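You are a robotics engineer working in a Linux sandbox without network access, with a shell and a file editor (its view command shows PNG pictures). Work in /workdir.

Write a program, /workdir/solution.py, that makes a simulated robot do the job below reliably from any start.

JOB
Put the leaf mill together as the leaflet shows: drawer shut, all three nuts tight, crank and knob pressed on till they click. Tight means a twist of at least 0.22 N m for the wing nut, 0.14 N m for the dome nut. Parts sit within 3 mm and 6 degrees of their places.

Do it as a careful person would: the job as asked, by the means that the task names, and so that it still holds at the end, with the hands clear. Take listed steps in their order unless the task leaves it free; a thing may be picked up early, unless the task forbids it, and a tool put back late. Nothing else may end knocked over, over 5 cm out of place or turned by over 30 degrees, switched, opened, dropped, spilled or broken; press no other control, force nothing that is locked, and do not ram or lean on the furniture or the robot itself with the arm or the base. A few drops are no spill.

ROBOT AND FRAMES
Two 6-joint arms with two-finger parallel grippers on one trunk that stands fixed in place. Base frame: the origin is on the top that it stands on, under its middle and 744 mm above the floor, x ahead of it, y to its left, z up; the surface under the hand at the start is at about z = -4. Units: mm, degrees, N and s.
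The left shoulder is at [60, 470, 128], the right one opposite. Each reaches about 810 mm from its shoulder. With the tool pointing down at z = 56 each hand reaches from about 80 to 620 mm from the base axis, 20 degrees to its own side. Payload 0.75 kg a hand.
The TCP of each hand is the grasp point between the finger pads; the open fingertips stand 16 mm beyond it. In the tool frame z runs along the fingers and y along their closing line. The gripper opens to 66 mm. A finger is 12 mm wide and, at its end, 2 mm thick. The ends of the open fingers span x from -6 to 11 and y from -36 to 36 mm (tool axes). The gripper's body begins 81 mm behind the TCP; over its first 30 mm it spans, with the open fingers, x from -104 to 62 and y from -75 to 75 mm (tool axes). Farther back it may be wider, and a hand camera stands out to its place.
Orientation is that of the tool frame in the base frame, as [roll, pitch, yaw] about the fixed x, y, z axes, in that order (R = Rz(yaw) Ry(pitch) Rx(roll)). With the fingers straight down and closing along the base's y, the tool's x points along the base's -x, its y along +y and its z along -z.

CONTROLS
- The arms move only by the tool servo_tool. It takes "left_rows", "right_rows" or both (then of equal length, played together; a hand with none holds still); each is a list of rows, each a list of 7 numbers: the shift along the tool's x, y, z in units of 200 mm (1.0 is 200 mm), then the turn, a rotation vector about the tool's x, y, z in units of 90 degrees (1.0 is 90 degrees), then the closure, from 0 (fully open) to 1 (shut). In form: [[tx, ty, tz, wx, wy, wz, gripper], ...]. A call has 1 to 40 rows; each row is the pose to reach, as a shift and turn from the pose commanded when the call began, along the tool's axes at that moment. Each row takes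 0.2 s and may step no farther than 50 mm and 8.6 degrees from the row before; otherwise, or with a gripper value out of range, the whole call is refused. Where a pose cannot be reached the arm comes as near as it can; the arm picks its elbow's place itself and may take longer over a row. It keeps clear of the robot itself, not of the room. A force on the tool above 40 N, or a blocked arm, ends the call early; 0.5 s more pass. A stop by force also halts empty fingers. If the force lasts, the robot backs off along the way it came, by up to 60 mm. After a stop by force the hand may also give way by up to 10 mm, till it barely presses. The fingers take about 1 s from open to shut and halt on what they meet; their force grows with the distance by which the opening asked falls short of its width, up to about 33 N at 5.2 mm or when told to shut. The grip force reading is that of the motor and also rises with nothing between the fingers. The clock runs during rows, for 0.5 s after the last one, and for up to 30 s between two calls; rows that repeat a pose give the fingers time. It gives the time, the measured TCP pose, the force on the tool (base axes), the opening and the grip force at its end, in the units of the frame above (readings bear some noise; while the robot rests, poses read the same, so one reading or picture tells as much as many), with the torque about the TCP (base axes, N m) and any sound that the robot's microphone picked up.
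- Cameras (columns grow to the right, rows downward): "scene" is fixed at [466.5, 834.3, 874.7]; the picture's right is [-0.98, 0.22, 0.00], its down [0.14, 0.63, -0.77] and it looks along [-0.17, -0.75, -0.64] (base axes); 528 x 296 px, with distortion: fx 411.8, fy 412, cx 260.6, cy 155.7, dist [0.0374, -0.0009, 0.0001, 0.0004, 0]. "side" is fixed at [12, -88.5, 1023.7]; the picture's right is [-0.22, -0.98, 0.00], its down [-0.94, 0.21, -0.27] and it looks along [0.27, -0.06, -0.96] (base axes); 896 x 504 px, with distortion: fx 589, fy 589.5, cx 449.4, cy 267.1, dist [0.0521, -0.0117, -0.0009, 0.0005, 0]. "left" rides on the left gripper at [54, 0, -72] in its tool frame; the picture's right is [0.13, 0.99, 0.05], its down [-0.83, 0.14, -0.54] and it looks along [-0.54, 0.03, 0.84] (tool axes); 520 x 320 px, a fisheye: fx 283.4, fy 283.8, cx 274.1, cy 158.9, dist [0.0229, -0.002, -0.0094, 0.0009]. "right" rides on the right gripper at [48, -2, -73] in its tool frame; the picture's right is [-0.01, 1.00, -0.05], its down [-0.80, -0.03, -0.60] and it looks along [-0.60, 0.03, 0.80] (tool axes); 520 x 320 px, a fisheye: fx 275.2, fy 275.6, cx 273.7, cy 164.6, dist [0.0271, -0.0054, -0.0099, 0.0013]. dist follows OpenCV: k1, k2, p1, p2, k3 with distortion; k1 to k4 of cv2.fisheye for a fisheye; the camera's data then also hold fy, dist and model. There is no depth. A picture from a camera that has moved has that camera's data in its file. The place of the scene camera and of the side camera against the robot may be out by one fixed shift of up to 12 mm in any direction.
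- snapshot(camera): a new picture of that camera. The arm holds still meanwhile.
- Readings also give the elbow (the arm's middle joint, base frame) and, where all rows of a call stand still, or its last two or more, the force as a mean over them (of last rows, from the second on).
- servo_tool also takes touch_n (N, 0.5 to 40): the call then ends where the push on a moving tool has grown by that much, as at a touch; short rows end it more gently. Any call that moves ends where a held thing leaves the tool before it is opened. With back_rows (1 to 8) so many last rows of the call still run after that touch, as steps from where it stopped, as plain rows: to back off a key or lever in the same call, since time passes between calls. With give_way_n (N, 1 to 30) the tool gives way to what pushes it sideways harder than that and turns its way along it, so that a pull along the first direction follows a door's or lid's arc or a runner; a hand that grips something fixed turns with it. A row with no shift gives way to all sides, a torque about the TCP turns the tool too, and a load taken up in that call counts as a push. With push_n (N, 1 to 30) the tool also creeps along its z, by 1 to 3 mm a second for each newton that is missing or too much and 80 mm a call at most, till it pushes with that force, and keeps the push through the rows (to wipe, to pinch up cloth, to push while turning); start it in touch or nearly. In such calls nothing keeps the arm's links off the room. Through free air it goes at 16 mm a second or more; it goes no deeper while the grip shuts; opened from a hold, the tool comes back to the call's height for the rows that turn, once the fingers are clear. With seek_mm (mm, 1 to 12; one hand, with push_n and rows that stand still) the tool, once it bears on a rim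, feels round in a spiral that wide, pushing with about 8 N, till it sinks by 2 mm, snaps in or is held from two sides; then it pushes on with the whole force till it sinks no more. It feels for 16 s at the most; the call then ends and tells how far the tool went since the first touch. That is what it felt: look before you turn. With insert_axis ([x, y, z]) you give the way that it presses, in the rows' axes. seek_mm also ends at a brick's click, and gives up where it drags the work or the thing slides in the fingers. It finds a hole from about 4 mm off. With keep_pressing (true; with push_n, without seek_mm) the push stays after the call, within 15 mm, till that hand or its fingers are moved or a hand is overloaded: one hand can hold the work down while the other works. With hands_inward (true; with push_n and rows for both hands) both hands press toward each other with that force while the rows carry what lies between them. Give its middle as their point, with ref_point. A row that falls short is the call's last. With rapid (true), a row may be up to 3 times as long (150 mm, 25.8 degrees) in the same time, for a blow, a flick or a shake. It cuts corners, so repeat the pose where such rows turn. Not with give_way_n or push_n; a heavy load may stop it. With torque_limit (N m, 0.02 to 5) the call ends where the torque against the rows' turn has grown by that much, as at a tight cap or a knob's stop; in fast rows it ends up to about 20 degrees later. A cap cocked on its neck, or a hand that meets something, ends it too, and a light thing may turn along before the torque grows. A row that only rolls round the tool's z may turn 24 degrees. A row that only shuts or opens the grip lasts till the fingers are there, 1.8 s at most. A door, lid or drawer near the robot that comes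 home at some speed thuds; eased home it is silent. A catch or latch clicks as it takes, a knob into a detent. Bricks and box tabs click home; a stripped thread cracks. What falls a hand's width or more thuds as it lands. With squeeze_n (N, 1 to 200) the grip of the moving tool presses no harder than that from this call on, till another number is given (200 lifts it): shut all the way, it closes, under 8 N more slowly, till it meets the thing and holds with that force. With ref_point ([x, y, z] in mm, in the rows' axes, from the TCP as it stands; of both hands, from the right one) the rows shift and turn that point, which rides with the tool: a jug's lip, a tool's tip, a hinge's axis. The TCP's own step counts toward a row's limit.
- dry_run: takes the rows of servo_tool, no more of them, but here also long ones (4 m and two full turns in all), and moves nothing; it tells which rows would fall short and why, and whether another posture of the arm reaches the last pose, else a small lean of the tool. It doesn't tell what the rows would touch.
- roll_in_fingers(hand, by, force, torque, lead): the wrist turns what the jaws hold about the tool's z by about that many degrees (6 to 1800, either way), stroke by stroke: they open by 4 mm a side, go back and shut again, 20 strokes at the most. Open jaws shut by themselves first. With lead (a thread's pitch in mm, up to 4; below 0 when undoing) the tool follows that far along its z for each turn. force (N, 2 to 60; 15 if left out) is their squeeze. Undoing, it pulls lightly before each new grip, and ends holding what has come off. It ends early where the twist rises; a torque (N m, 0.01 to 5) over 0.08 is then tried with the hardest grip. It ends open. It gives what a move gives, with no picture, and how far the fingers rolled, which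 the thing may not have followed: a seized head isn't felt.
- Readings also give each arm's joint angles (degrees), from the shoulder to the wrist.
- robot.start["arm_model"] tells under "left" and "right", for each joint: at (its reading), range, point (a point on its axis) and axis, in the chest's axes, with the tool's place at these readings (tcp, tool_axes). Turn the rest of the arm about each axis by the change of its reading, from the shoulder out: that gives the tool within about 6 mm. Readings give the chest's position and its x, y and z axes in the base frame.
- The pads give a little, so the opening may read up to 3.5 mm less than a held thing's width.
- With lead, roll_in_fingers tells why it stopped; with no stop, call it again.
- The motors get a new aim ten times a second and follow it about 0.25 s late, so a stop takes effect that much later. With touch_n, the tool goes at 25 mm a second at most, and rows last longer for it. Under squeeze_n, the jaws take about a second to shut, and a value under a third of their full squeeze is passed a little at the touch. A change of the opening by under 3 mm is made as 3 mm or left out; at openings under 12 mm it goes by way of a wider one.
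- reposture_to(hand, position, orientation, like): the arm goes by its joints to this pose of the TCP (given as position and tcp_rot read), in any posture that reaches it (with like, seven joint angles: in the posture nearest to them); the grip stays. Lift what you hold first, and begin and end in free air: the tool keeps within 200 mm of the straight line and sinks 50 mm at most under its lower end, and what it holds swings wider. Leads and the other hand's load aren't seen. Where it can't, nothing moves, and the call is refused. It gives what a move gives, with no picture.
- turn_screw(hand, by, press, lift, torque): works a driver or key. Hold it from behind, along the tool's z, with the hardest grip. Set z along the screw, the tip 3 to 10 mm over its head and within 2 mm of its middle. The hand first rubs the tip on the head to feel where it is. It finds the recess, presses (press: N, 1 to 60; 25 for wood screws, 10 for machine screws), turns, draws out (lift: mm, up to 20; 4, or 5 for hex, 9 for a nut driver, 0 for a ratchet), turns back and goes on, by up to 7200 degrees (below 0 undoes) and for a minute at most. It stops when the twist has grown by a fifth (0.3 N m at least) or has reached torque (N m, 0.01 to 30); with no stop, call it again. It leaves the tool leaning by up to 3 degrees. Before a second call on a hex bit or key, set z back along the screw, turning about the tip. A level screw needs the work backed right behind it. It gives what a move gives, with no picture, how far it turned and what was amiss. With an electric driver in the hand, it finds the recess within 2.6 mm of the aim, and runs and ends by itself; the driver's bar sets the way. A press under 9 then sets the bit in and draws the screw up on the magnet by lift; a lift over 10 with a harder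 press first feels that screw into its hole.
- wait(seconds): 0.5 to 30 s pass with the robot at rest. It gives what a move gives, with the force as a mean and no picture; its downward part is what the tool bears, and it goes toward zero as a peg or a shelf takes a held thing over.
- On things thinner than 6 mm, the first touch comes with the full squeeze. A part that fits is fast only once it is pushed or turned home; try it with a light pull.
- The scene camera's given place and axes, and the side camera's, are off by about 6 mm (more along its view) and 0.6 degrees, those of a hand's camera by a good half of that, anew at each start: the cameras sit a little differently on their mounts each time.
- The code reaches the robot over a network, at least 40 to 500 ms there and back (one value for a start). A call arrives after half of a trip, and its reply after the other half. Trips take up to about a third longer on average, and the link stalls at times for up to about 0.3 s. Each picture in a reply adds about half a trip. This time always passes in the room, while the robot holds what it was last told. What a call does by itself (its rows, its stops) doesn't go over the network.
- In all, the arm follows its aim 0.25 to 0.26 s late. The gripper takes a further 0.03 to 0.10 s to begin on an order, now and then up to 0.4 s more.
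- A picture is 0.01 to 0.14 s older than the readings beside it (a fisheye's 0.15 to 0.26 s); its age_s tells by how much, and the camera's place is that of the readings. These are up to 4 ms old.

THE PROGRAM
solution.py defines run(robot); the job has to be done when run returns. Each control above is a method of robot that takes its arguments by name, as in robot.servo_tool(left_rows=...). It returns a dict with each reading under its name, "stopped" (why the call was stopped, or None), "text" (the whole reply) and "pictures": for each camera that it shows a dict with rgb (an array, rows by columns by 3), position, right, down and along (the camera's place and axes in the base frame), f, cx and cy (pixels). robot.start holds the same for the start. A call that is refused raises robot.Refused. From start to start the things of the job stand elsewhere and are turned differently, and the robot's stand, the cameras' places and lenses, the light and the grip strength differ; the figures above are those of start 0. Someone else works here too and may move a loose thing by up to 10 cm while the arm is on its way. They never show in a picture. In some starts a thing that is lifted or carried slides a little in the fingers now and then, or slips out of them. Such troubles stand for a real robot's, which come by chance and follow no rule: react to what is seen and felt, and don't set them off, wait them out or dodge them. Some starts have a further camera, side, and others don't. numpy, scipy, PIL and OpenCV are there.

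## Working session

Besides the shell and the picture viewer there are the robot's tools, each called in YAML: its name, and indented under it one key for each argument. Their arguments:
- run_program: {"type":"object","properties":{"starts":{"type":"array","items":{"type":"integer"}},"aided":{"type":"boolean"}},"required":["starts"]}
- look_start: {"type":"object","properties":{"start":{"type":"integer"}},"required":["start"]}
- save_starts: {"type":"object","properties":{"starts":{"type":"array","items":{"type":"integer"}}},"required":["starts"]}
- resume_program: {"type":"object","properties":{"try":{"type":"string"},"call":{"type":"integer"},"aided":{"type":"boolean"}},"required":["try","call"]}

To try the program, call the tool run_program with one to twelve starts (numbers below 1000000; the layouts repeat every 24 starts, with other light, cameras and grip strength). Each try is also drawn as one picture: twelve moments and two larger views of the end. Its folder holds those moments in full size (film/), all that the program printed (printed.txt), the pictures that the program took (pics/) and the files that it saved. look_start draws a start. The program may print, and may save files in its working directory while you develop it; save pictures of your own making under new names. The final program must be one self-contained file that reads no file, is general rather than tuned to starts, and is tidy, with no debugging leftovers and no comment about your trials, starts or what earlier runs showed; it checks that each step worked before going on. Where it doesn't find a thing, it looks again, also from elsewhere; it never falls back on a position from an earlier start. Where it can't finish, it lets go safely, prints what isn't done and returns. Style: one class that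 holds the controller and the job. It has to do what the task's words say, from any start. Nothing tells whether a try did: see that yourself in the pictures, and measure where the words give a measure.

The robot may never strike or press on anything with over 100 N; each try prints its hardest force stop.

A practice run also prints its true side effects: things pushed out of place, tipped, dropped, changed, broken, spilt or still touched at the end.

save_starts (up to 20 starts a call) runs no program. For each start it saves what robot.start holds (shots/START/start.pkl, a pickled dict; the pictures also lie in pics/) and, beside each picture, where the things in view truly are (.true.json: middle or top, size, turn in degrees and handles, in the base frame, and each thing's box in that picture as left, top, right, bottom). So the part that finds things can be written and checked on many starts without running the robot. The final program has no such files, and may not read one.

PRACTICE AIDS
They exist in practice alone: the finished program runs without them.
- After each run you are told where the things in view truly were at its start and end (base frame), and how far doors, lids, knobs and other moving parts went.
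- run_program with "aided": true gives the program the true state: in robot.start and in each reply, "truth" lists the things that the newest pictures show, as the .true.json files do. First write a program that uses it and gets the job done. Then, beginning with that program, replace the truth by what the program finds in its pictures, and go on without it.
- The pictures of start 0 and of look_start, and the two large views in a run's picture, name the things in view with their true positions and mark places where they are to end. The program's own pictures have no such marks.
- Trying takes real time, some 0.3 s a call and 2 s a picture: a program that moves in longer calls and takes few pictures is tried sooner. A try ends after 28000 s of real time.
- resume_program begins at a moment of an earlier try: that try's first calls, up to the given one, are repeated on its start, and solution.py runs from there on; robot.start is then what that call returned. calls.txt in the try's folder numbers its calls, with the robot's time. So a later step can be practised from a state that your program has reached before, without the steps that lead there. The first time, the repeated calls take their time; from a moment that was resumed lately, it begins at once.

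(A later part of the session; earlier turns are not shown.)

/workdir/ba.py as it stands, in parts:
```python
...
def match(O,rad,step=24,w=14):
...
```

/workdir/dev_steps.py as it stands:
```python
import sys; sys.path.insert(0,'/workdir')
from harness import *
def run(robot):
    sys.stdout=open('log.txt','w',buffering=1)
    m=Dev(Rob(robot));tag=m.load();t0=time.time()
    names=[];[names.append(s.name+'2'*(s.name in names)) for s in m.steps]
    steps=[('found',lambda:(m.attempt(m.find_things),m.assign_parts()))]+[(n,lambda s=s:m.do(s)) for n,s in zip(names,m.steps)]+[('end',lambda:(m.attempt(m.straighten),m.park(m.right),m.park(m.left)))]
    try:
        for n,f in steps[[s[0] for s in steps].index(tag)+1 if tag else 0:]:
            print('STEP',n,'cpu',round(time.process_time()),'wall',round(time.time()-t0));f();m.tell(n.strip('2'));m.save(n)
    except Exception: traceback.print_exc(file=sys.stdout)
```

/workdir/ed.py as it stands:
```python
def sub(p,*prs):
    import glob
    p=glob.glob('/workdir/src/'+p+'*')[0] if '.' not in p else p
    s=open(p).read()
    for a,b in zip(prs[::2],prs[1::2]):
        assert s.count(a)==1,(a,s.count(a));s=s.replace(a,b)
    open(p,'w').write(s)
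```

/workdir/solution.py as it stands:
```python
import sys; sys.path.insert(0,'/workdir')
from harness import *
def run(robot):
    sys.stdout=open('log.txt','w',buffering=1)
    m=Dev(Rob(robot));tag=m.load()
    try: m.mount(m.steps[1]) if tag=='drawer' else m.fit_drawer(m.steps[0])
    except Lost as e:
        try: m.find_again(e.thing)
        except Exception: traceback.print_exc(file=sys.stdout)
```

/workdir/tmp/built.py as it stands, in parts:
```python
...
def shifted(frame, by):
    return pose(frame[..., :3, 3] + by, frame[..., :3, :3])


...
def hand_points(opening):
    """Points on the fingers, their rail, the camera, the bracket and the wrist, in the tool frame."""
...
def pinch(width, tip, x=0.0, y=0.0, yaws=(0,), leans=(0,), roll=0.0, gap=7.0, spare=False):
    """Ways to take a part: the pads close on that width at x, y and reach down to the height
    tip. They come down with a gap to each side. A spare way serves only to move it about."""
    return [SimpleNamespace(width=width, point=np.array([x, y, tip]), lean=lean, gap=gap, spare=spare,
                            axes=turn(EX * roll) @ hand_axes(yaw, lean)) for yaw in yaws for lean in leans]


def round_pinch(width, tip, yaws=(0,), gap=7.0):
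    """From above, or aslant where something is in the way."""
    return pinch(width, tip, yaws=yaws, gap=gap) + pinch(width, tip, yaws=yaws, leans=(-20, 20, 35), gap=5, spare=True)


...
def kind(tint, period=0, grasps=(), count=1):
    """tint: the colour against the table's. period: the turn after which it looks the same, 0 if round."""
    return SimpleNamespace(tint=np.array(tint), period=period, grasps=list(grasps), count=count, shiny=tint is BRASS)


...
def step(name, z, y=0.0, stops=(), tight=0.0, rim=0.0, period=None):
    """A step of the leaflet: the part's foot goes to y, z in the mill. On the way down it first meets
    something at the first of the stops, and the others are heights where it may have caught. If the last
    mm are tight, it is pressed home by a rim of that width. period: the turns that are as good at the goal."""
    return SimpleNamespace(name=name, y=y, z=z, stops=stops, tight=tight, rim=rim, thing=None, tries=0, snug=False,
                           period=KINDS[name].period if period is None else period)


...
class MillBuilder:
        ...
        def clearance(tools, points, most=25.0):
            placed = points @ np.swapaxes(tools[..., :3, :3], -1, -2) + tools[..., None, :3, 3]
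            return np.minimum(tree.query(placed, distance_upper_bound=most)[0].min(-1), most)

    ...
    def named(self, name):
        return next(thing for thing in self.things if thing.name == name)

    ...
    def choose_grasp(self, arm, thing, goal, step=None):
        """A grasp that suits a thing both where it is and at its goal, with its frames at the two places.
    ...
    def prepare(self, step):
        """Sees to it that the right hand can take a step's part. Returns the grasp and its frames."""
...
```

```bash
cd /workdir && python3 - <<'E'
from ed import sub
sub('e_','pinch(23.2, 9.5, y=-40,','pinch(23.2, 11, y=-38,')
sub('z3','''            room = np.min([clearance(shifted(tools, EZ * height), points, 9.0) for height in (0, 10, 25, 45)], axis=0)
''','''            room = np.min([clearance(shifted(tools, EZ * height), points, 9.0) for height in (0, 10, 25, 45)], axis=0)
            room *= clearance(tools, hand_points(grasp.width * thing.scale), 2.0) > 1.9
''')
E
(python3 t_plan.py 0 6  > tmp/p1.txt &  python3 t_plan.py 10 20 > tmp/p2.txt; wait; cat tmp/p1.txt tmp/p2.txt | sed -E 's/ (bar|nut):hit[0-9.]+@(feed|mount|stroke)//g'); grep 'grasp bearing' tmp/plan0.txt | tail -1; grep SAVED runs/038_start4/log.txt | tail -4; cat >> harness.py <<'E'
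def fresh(m):
    for s,n in zip(m.steps,STEPS): vars(s).update({k:v for k,v in vars(n).items() if k not in('thing','tries','snug')})
E
sed -i 's/tag=m.load();/tag=m.load();fresh(m);/' dev_steps.py; cp dev_steps.py solution.py
```

```text
0 32s >collR >spac >platR >nut !!bearing bar: the bearing bar can't be brought within reach @['prepare', 'move_aside', 'move_aside'] !!flanged bush: the flanged bush can't be brought within reach @['prepare', 'move_aside', 'move_aside']
6 31s >bushR >spac >nut >hopp !!flanged bush: the flanged bush can't be brought within reach @['prepare', 'move_aside', 'move_aside']
10 34s >spac >nut !!bearing bar: the bearing bar can't be brought within reach @['prepare', 'move_aside', 'move_aside'] !!flanged bush: the flanged bush can't be brought within reach @['prepare', 'move_aside', 'move_aside']
20 29s >bushR >spac >platR >nut >hopp !!flanged bush: the flanged bush can't be brought within reach @['prepare', 'move_aside', 'move_aside']
grasp bearing bar right 6.6 (0, 23.2)
SAVED crank call 1171 2676.2
SAVED dome nut call 1406 3243.7
SAVED knob call 1536 3510.7
SAVED end call 1581 3599.6
```

```bash
cd /workdir && python3 - <<'E'
from ed import sub
sub('z3','''            room *= clearance(tools, hand_points(grasp.width * thing.scale), 2.0) > 1.9
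''','','''    def choose_grasp(self, arm, thing, goal, step=None):''','''    def choose_grasp(self, arm, thing, goal, step=None, grasps=()):''','for grasp in thing.kind.grasps:','for grasp in grasps or thing.kind.grasps:',
'''        step = next(step for step in self.steps if step.name == "bearing bar")
        bar = step.thing
''','''        bar = self.named("bearing bar")
''','''            grasp, bar.pose, _ = self.prepare(step)
''','''            if not (choice := self.choose_grasp(self.right, bar, bar.pose, grasps=BAR_END)):
                break
            grasp, bar.pose, _ = choice
''')
sub('e_','''round_pinch(23.2, 5, (90,))
                        + pinch(23.2, 11, y=-38, yaws=(90,), leans=(0, 20), gap=5, spare=True)),''','''round_pinch(23.2, 5, (90,)) + BAR_END),''',
'''KINDS = {''','''BAR_END = pinch(23.2, 11, y=-38, yaws=(90,), leans=(0, 20), gap=5, spare=True)
KINDS = {''')
E
(python3 t_plan.py 0 6  > tmp/p1.txt &  python3 t_plan.py 10 20 > tmp/p2.txt; wait; cat tmp/p1.txt tmp/p2.txt | sed -E 's/ (bar|nut):hit[0-9.]+@(feed|mount|stroke)//g'); grep 'grasp bearing' tmp/plan0.txt | tail -1
```

```text
0 22s >collR >spac >platR >nut
6 22s >bushR >spac >nut >hopp
10 20s >spac >nut >bush
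20 24s >bushR >spac >platR >nut >hopp
grasp bearing bar right 6.2 (0, 23.2)
```

run_program:
  starts: [26,27,30,31,32,33,34,36]
  aided: true

```text
start 26: the simulator could not run this start; take another

start 27: the program ran to its end; ended at 3808 s after 1549 calls; force stops 0; side effects: none; picture: runs/040_start27/film.png
truly, at the start (base frame, mm): powder drawer middle [219.0, 47.0, 14.0], turned -101.0 degrees; foot bearing middle [205.0, -109.0, 3.0], turned -39.0 degrees; spindle middle [548.0, -376.0, 67.0], turned -7.0 degrees; cone burr middle [141.0, -309.0, 4.0], turned -76.0 degrees; ring burr middle [273.0, -397.0, 5.0], turned -125.0 degrees; spacer middle [336.0, 72.0, 5.0], turned -122.0 degrees; spacer middle [218.0, 228.0, 5.0], turned -122.0 degrees; clamp plate middle [470.0, -76.0, 6.0], turned -62.0 degrees; copper hopper middle [399.0, 137.0, 19.0], turned -64.0 degrees; bearing bar middle [435.0, -268.0, -1.0], turned -91.0 degrees; flanged bush middle [383.0, -296.0, -1.0], turned -75.0 degrees; nylon collar middle [305.0, 266.0, -3.0], turned -65.0 degrees; wing nut middle [382.0, -356.0, 2.0], turned 69.0 degrees; wing nut middle [406.0, 251.0, 2.0], turned -76.0 degrees; crank middle [492.0, -224.0, 7.0], turned -102.0 degrees; dome nut middle [376.0, -227.0, 1.0], turned -80.0 degrees
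truly, at the end (base frame, mm): powder drawer middle [329.0, -86.0, 25.0], turned -84.0 degrees; foot bearing middle [348.0, -84.0, 61.0], turned -54.0 degrees; spindle middle [349.0, -86.0, 125.0], turned 36.0 degrees; cone burr middle [348.0, -84.0, 86.0], turned 33.0 degrees; ring burr middle [348.0, -84.0, 77.0], turned -165.0 degrees; spacer middle [355.0, -157.0, 77.0], turned -164.0 degrees; spacer middle [341.0, -12.0, 77.0], turned -151.0 degrees; clamp plate middle [348.0, -84.0, 94.0], turned -85.0 degrees; copper hopper middle [347.0, -85.0, 119.0], turned -87.0 degrees; bearing bar middle [349.0, -86.0, 147.0], turned -82.0 degrees; flanged bush middle [349.0, -86.0, 155.0], turned -8.0 degrees; nylon collar middle [349.0, -86.0, 168.0], turned -47.0 degrees; wing nut middle [355.0, -157.0, 108.0], turned 58.0 degrees; wing nut middle [341.0, -12.0, 108.0], turned -123.0 degrees; crank middle [353.0, -126.0, 189.0], turned -85.0 degrees; dome nut middle [350.0, -88.0, 196.0], turned 107.0 degrees

start 30: the simulator could not run this start; take another

start 31: the simulator could not run this start; take another

start 32: the simulator could not run this start; take another

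start 33: the simulator could not run this start; take another

start 34: the simulator could not run this start; take another

start 36: the simulator could not run this start; take another
```

```bash
cd /workdir; cat > ov.py <<'E'
import sys,glob,re
for d in sorted(glob.glob(f'runs/{sys.argv[1]}_start*')):
    o=[];last=None;n=0
    for l in open(d+'/log.txt'):
        l=l.rstrip()
        if l.startswith('STEP'):
            if n:o.append(f'S{n}')
            n=0;o.append(l.split(' cpu')[0].split()[-1 if 'bearing bar' in l else 1][:4]);w=l.split()[-1]
        if l.startswith('STUCK'):n+=1
        if l.startswith('SLID'):o.append('SLID')
        if 'heard' in l:o.append('<'+re.search(r'heard: ?([a-z ,]*)',l)[1][:14]+'>')
        if l.startswith('TROUBLE'):
            t=re.sub(r"[\(\)',]| \d+",'',l[8:])[:110]
            o.append('*' if t==last else '\n    !'+t);last=t
        if re.match(r'\w[\w.]*(Error|Trouble|Exception)',l):o.append('\n    CRASH '+l[:150])
    print(d[5:],'wall',w,*o)
E
python3 ov.py 040
```

```text
040_start26 wall 0 foun
040_start27 wall 5067 foun draw 
    !the drawer isnt where it was [fit_drawer insert_drawer take grip] foot SLID S2 spin S1 cone ring SLID spac SLID SLID spac SLID SLID S3 clam SLID wing wing hopp S7 bar SLID flan SLID S6 nylo SLID SLID S3 cran SLID <snap> dome SLID 
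    !the dome nut isnt tight [fit_dome_nut] S1 knob SLID <snap> S26 end
040_start30 wall 0 foun
040_start31 wall 0 foun
040_start32 wall 0 foun
040_start33 wall 0 foun
040_start34 wall 0 foun
040_start36 wall 0 foun
```

```bash
cd /workdir; ls; ls runs | tail -12; wc -l src/*.py; free -m; dmesg 2>/dev/null | tail -5
```

```text
__pycache__
ba.py
data
dev.py
dev_steps.py
dev_survey.py
ed.py
fitm.py
harness.py
kin.py
lg.sh
lib.py
ov.py
pics
plot.py
runs
sheet.py
shots
sm.sh
solution.py
src
start0
state
t_cal.py
t_dims.py
t_fin.py
t_find.py
t_k.py
t_k2.py
t_k3.py
t_k4.py
t_k5.py
t_plan.py
t_search.py
tmp
vote.py
038_start3
038_start4
038_start5
039_start2
040_start26
040_start27
040_start30
040_start31
040_start32
040_start33
040_start34
040_start36
   222 src/a_geom.py
   116 src/b_calib.py
   131 src/c_shape.py
   129 src/d_fit.py
   146 src/e_parts.py
   138 src/f_find.py
   163 src/z1_move.py
   238 src/z2_see.py
   662 src/z3_job.py
  1945 total
               total        used        free      shared  buff/cache   available
Mem:            3984         352        3594          13         264        3632
Swap:              0           0           0
```

```bash
cd /workdir; cat lib.py harness.py dev_steps.py ed.py sm.sh ov.py
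```

```text
import glob as _g, pickle, json, time, os, sys
_src=''.join(open(_f).read() for _f in sorted(_g.glob('/workdir/src/*.py')))
_fn='/workdir/tmp/built.py'
if not os.path.exists(_fn) or open(_fn).read()!=_src: open(_fn,'w').write(_src)
exec(compile(_src,_fn,'exec'));cv2.setNumThreads(1)
np.set_printoptions(precision=2,suppress=True,linewidth=220)
def rpose(r,h): return pose(r[h+'_position'],Rotation.from_euler('xyz',r[h+'_tcp_rot'],degrees=True).as_matrix())
def cpose(p): return pose(p['position'],Rotation.from_matrix(np.transpose([p['right'],p['down'],p['along']])).as_matrix())
def old_views(run,arms=None):
    L=[x for x in pickle.load(open(run+'/log.pkl','rb')) if x[0]=='snap']; V=[]; arms=arms or {}
    for h in SIDES:
        l=[x for x in L if x[1]==h]
        if not l: continue
        M=np.mean([inverse(rpose(x[4],h))@cpose(x[3]['pictures'][h]) for x in l],0);M[:3,:3]=Rotation.from_matrix(M[:3,:3]).as_matrix()
        p=l[0][3]['pictures'][h]
        arms.setdefault(h,SimpleNamespace(name=h,mount=M,errors=0*ERROR_SPREAD,focal=np.array([p['f'],p['fy']])))
        g=np.array([x[3]['pictures'][h]['rgb'][...,1] for x in l]); m=cv2.erode((np.percentile(g,70,axis=0)>85).astype(np.uint8),disc(4))
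        for x in l:
            p=x[3]['pictures'][h]
            v=SimpleNamespace(arm=arms[h],joints=joints_at(h,rpose(x[4],h)),rgb=p['rgb'],tone=np.log(p['rgb'].astype(np.float32)+10),clear=m,dist=p['dist'],middle=np.array([p['cx'],p['cy']]),opening=x[4][h+'_opening'],truth=x[3].get('truth'),tag=x[2])
            place_view(v);V.append(v)
    return arms,V
def ray(v,uv):
    n=cv2.fisheye.undistortPoints(np.asarray(uv,float).reshape(-1,1,2),np.array([[v.focal[0],0,v.middle[0]],[0,v.focal[1],v.middle[1]],[0,0,1]]),np.array(v.dist,float)).reshape(-1,2)
    return unit(np.c_[n,np.ones(len(n))]@v.pose[:3,:3].T)
def sheet(ims,n,path,scale=1):
    h=max(i.shape[0] for i in ims);w=max(i.shape[1] for i in ims)
    ims=[cv2.copyMakeBorder(np.ascontiguousarray(i),0,h-i.shape[0],0,w-i.shape[1],0) for i in ims]
    while len(ims)%n: ims.append(np.zeros_like(ims[0]))
    o=np.vstack([np.hstack(ims[i:i+n]) for i in range(0,len(ims),n)])
    if scale!=1:o=cv2.resize(o,None,fx=scale,fy=scale,interpolation=cv2.INTER_CUBIC if scale>1 else cv2.INTER_AREA)
    cv2.imwrite(path,o[...,::-1] if o.ndim==3 else o)
def tri(obs):
    A=np.zeros((3,3));b=np.zeros(3)
    for v,uv in obs:
        d=ray(v,uv)[0];M=np.eye(3)-np.outer(d,d);A+=M;b+=M@v.pose[:3,3]
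    return np.linalg.solve(A,b)
def rect(v,F,ax,ur,vr,w,k=4,gam=.7,g=10):
    """rectify on plane of frame F; ax=(u axis,v axis), w=third coordinate"""
    U,W=np.meshgrid(np.arange(ur[0],ur[1],1/k),np.arange(vr[1],vr[0],-1/k));P=np.full(U.shape+(3,),float(w));P[...,ax[0]]=U;P[...,ax[1]]=W
    o=(255*(sample(v.rgb,project(v,apply(F,P)),cv2.INTER_CUBIC)/255.)**gam).astype(np.uint8)
    for a in range(-300,300,g):
        for b in range(-300,300,g):
            x,y=int((a-ur[0])*k),int((vr[1]-b)*k)
            if 0<=x<o.shape[1] and 0<=y<o.shape[0]: cv2.circle(o,(x,y),2 if a%50==0 and b%50==0 else 1,(0,255,255) if a and b else (0,255,0),-1)
    return o
def cviews(s,runs=('007',)):
    arms,z=pickle.load(open(f'/workdir/tmp/cal{s}.pkl','rb'));V=[]
    for r in runs: V+=old_views(f'/workdir/runs/{r}_start{s}',arms)[1]
    return V,z
def overlay(v,items,k=4,pad=14,others=(),gam=.75,crop=True):
    im=cv2.resize((255*(v.rgb/255.)**gam).astype(np.uint8),None,fx=k,fy=k,interpolation=cv2.INTER_CUBIC);A=[]
    for t,F in items:
        c=seen_edges(t,F,v,others)
        if not len(c): continue
        u=drawn_edges(t,F,v,c)[1];A.append(u)
        for x,y in (u+.5)*k-.5: cv2.circle(im,(int(round(x)),int(round(y))),1 if k>2 else 0,(0,255,255),-1)
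    if not crop: return im
    if not A: return im[:20,:20]
    A=np.vstack(A);a=np.maximum(A.min(0)-pad,0).astype(int)*k;b=(A.max(0)+pad).astype(int)*k
    return im[a[1]:b[1],a[0]:b[0]]
def prep(V):
    for v in V: v.edges=edge_field(v.rgb);v.clear=clear_of_fingers(v,v.opening);v.tone=None
    return V
def fitsize(im,w,h):
    s=min(w/im.shape[1],h/im.shape[0]);return cv2.resize(im,None,fx=s,fy=s,interpolation=cv2.INTER_AREA)
import os; os.environ['OPENBLAS_NUM_THREADS']='1'
from lib import *
import traceback
class Rob:
    def __init__(s,r): s.r=r;s.start=r.start;s.Refused=r.Refused;s.n=0;s.truth=r.start.get('truth');s.t=r.start.get('time_s',0);s.last=r.start
    def __getattr__(s,k):
        f=getattr(s.r,k)
        def g(**a):
            r=f(**a);s.n+=1
            if r.get('truth'): s.truth=r['truth']
            if 'time_s' in r and k!='snapshot':
                s.t=r['time_s'];s.last=r;h='left' if 'left_rows' in a or a.get('hand')=='left' else 'right'
                ex=[l for l in r['text'].split('\n') if not l.startswith(('left','right','chest','time_s','stops so far'))]
                op={x:y for x,y in a.items() if 'rows' not in x}
                print(f"  #{s.n} {s.t:.0f}s {h[0]}",k if k!='servo_tool' else len(a[h+'_rows']),op or '',r[h+'_position'],r[h+'_tcp_rot'],'F',r[h+'_ft_force'],'Tz',r[h+'_wrist_torque'][2],'o',r[h+'_opening'],r[h+'_gripper_force'],ex or r['stopped'] or '')
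            return r
        return g
def slim(v): return SimpleNamespace(**{k:x for k,x in vars(v).items() if k not in('edges','clear')})
def fat(v): v.edges=edge_field(v.rgb);v.clear=clear_of_fingers(v,v.opening);return v
def startno(): return int(os.getcwd().split('start')[-1].split('_')[0].split('/')[0])
NM={'crank knob':'knob','powder drawer':'drawer','copper hopper':'hopper'}
class Dev(MillBuilder):
    k=0
    def show(s,view,things,tag,crop=True):
        things=things if isinstance(things,list) else [things];s.k+=1
        im=overlay(view,[(t,t.pose) for t in things],k=3,pad=30,crop=crop)
        im=fitsize(im,400,300);cv2.putText(im,f'{s.k} {tag}',(3,14),0,.5,(255,255,0));cv2.imwrite(f'v{s.k:03d}_{tag}.png',im[...,::-1])
        pickle.dump((slim2(view),[(t.name,t.pose,t.scale) for t in things+s.things],s.robot.truth),open(f'v{s.k:03d}_{tag}.pkl','wb'))
    def check_grip(s,arm,*a,**k):
        r=super().check_grip(arm,*a,**k);t=arm.load
        for x in s.robot.truth or []:
            if t and NM.get(x['name'],x['name'])==t.name and length(x['centre']-t.pose[:3,3])<60: print('   tip true tilt',x['tilt'],'est',round(float(arccos(t.pose[2,2])),1),'dz',round(x['foot_top_z'][0]-s.z0-(apply(t.pose,t.form.points*t.scale)[:,2].min()-s.table),1))
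        return r
    def likely_poses(s,thing,chart,views,rests):
        if s.steps[0].thing:
            s.k+=1;pickle.dump(([slim2(v) for v in views],[(t.name,t.pose,t.scale,t.on_mill) for t in s.things],[t is thing for t in s.things].index(True),s.table,s.robot.truth),open(f'search{s.k:03d}.pkl','wb'))
        return super().likely_poses(thing,chart,views,rests)
    def tell(s,*names):
        for t in s.robot.truth or []:
            if NM.get(t['name'],t['name']) in names: print('TRUE',t['name'],t['centre'],t['yaw'],t['tilt'],t['foot_top_z'],'mill z',(np.array(t['foot_top_z'])-s.z0)/s.scale)
    def save(s,tag):
        s.robot.wait(seconds=.5)
        d={k:v for k,v in vars(s).items() if k not in('robot','views','forms')}
        for t in s.things: t.form=t.kind=None
        os.makedirs('/workdir/state',exist_ok=True)
        pickle.dump((d,s.robot.n),open(f'/workdir/state/{startno()}_{s.robot.t:.1f}_{tag}.pkl','wb'))
        for t in s.things: t.form,t.kind=s.forms[t.name],KINDS[t.name]
        print('SAVED',tag,'call',s.robot.n,s.robot.t)
    def load(s):
        import glob
        if not s.robot.t: s.z0=np.median([t['foot_top_z'][0] for t in s.robot.truth or [{'foot_top_z':[0]}]]);return None
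        f=min(glob.glob(f'/workdir/state/{startno()}_*'),key=lambda f:(abs(float(f.split('_')[1])-s.robot.t),-os.path.getmtime(f)))
        d,s.robot.n=pickle.load(open(f,'rb'));vars(s).update(d);print('LOADED',f,s.robot.t)
        for t in s.things: t.form,t.kind=s.forms[t.name],KINDS[t.name]
        s.note(s.robot.start);return f.split('_')[2][:-4]
def slim2(v):
    v=slim(v);v.arm=SimpleNamespace(**{k:x for k,x in vars(v.arm).items() if k!='load'});return v
_F={}
def loadv(f):
    if not _F:_F.update(build_forms())
    v,T,tr=pickle.load(open(f,'rb'));v=fat(v);v.tool=tool_poses(v.arm.name,v.joints[None],v.arm.errors)[0]
    return v,[SimpleNamespace(name=n,pose=p,scale=s,form=_F[n],kind=KINDS[n]) for n,p,s in T],tr
def fresh(m):
    for s,n in zip(m.steps,STEPS): vars(s).update({k:v for k,v in vars(n).items() if k not in('thing','tries','snug')})
import sys; sys.path.insert(0,'/workdir')
from harness import *
def run(robot):
    sys.stdout=open('log.txt','w',buffering=1)
    m=Dev(Rob(robot));tag=m.load();fresh(m);t0=time.time()
    names=[];[names.append(s.name+'2'*(s.name in names)) for s in m.steps]
    steps=[('found',lambda:(m.attempt(m.find_things),m.assign_parts()))]+[(n,lambda s=s:m.do(s)) for n,s in zip(names,m.steps)]+[('end',lambda:(m.attempt(m.straighten),m.park(m.right),m.park(m.left)))]
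    try:
        for n,f in steps[[s[0] for s in steps].index(tag)+1 if tag else 0:]:
            print('STEP',n,'cpu',round(time.process_time()),'wall',round(time.time()-t0));f();m.tell(n.strip('2'));m.save(n)
    except Exception: traceback.print_exc(file=sys.stdout)
def sub(p,*prs):
    import glob
    p=glob.glob('/workdir/src/'+p+'*')[0] if '.' not in p else p
    s=open(p).read()
    for a,b in zip(prs[::2],prs[1::2]):
        assert s.count(a)==1,(a,s.count(a));s=s.replace(a,b)
    open(p,'w').write(s)
#!/bin/bash
# sm.sh RUN from to [more exclusions]
sed -n "/STEP $2/,/STEP ${3:-ZZZ}/p" runs/$1/log.txt | grep -v "^  #\|miss\|^   off\|wings off\|^SAVED\|^grasp\|tip true\|^  File\|\^\^\|^    [a-z]\|${4:-ZZZ}" | sed -E 's/ +/ /g; s/\[ /[/g; s/([0-9]\.[0-9][0-9])[0-9]+/\1/g; s/\.0([], ])/\1/g; s/ \[[-0-9, ]*\] mill z//' | awk '/^STUCK/{printf " S%s",$NF;next} /^ ?(pressed|twist|TRUE|tip)/{printf " %s", $0;next} {printf "\n%s",$0}' | sed 's/TRUE //g' | cut -c1-${W:-300}; echo
import sys,glob,re
for d in sorted(glob.glob(f'runs/{sys.argv[1]}_start*')):
    o=[];last=None;n=0
    for l in open(d+'/log.txt'):
        l=l.rstrip()
        if l.startswith('STEP'):
            if n:o.append(f'S{n}')
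            n=0;o.append(l.split(' cpu')[0].split()[-1 if 'bearing bar' in l else 1][:4]);w=l.split()[-1]
        if l.startswith('STUCK'):n+=1
        if l.startswith('SLID'):o.append('SLID')
        if 'heard' in l:o.append('<'+re.search(r'heard: ?([a-z ,]*)',l)[1][:14]+'>')
        if l.startswith('TROUBLE'):
            t=re.sub(r"[\(\)',]| \d+",'',l[8:])[:110]
            o.append('*' if t==last else '\n    !'+t);last=t
        if re.match(r'\w[\w.]*(Error|Trouble|Exception)',l):o.append('\n    CRASH '+l[:150])
    print(d[5:],'wall',w,*o)
```

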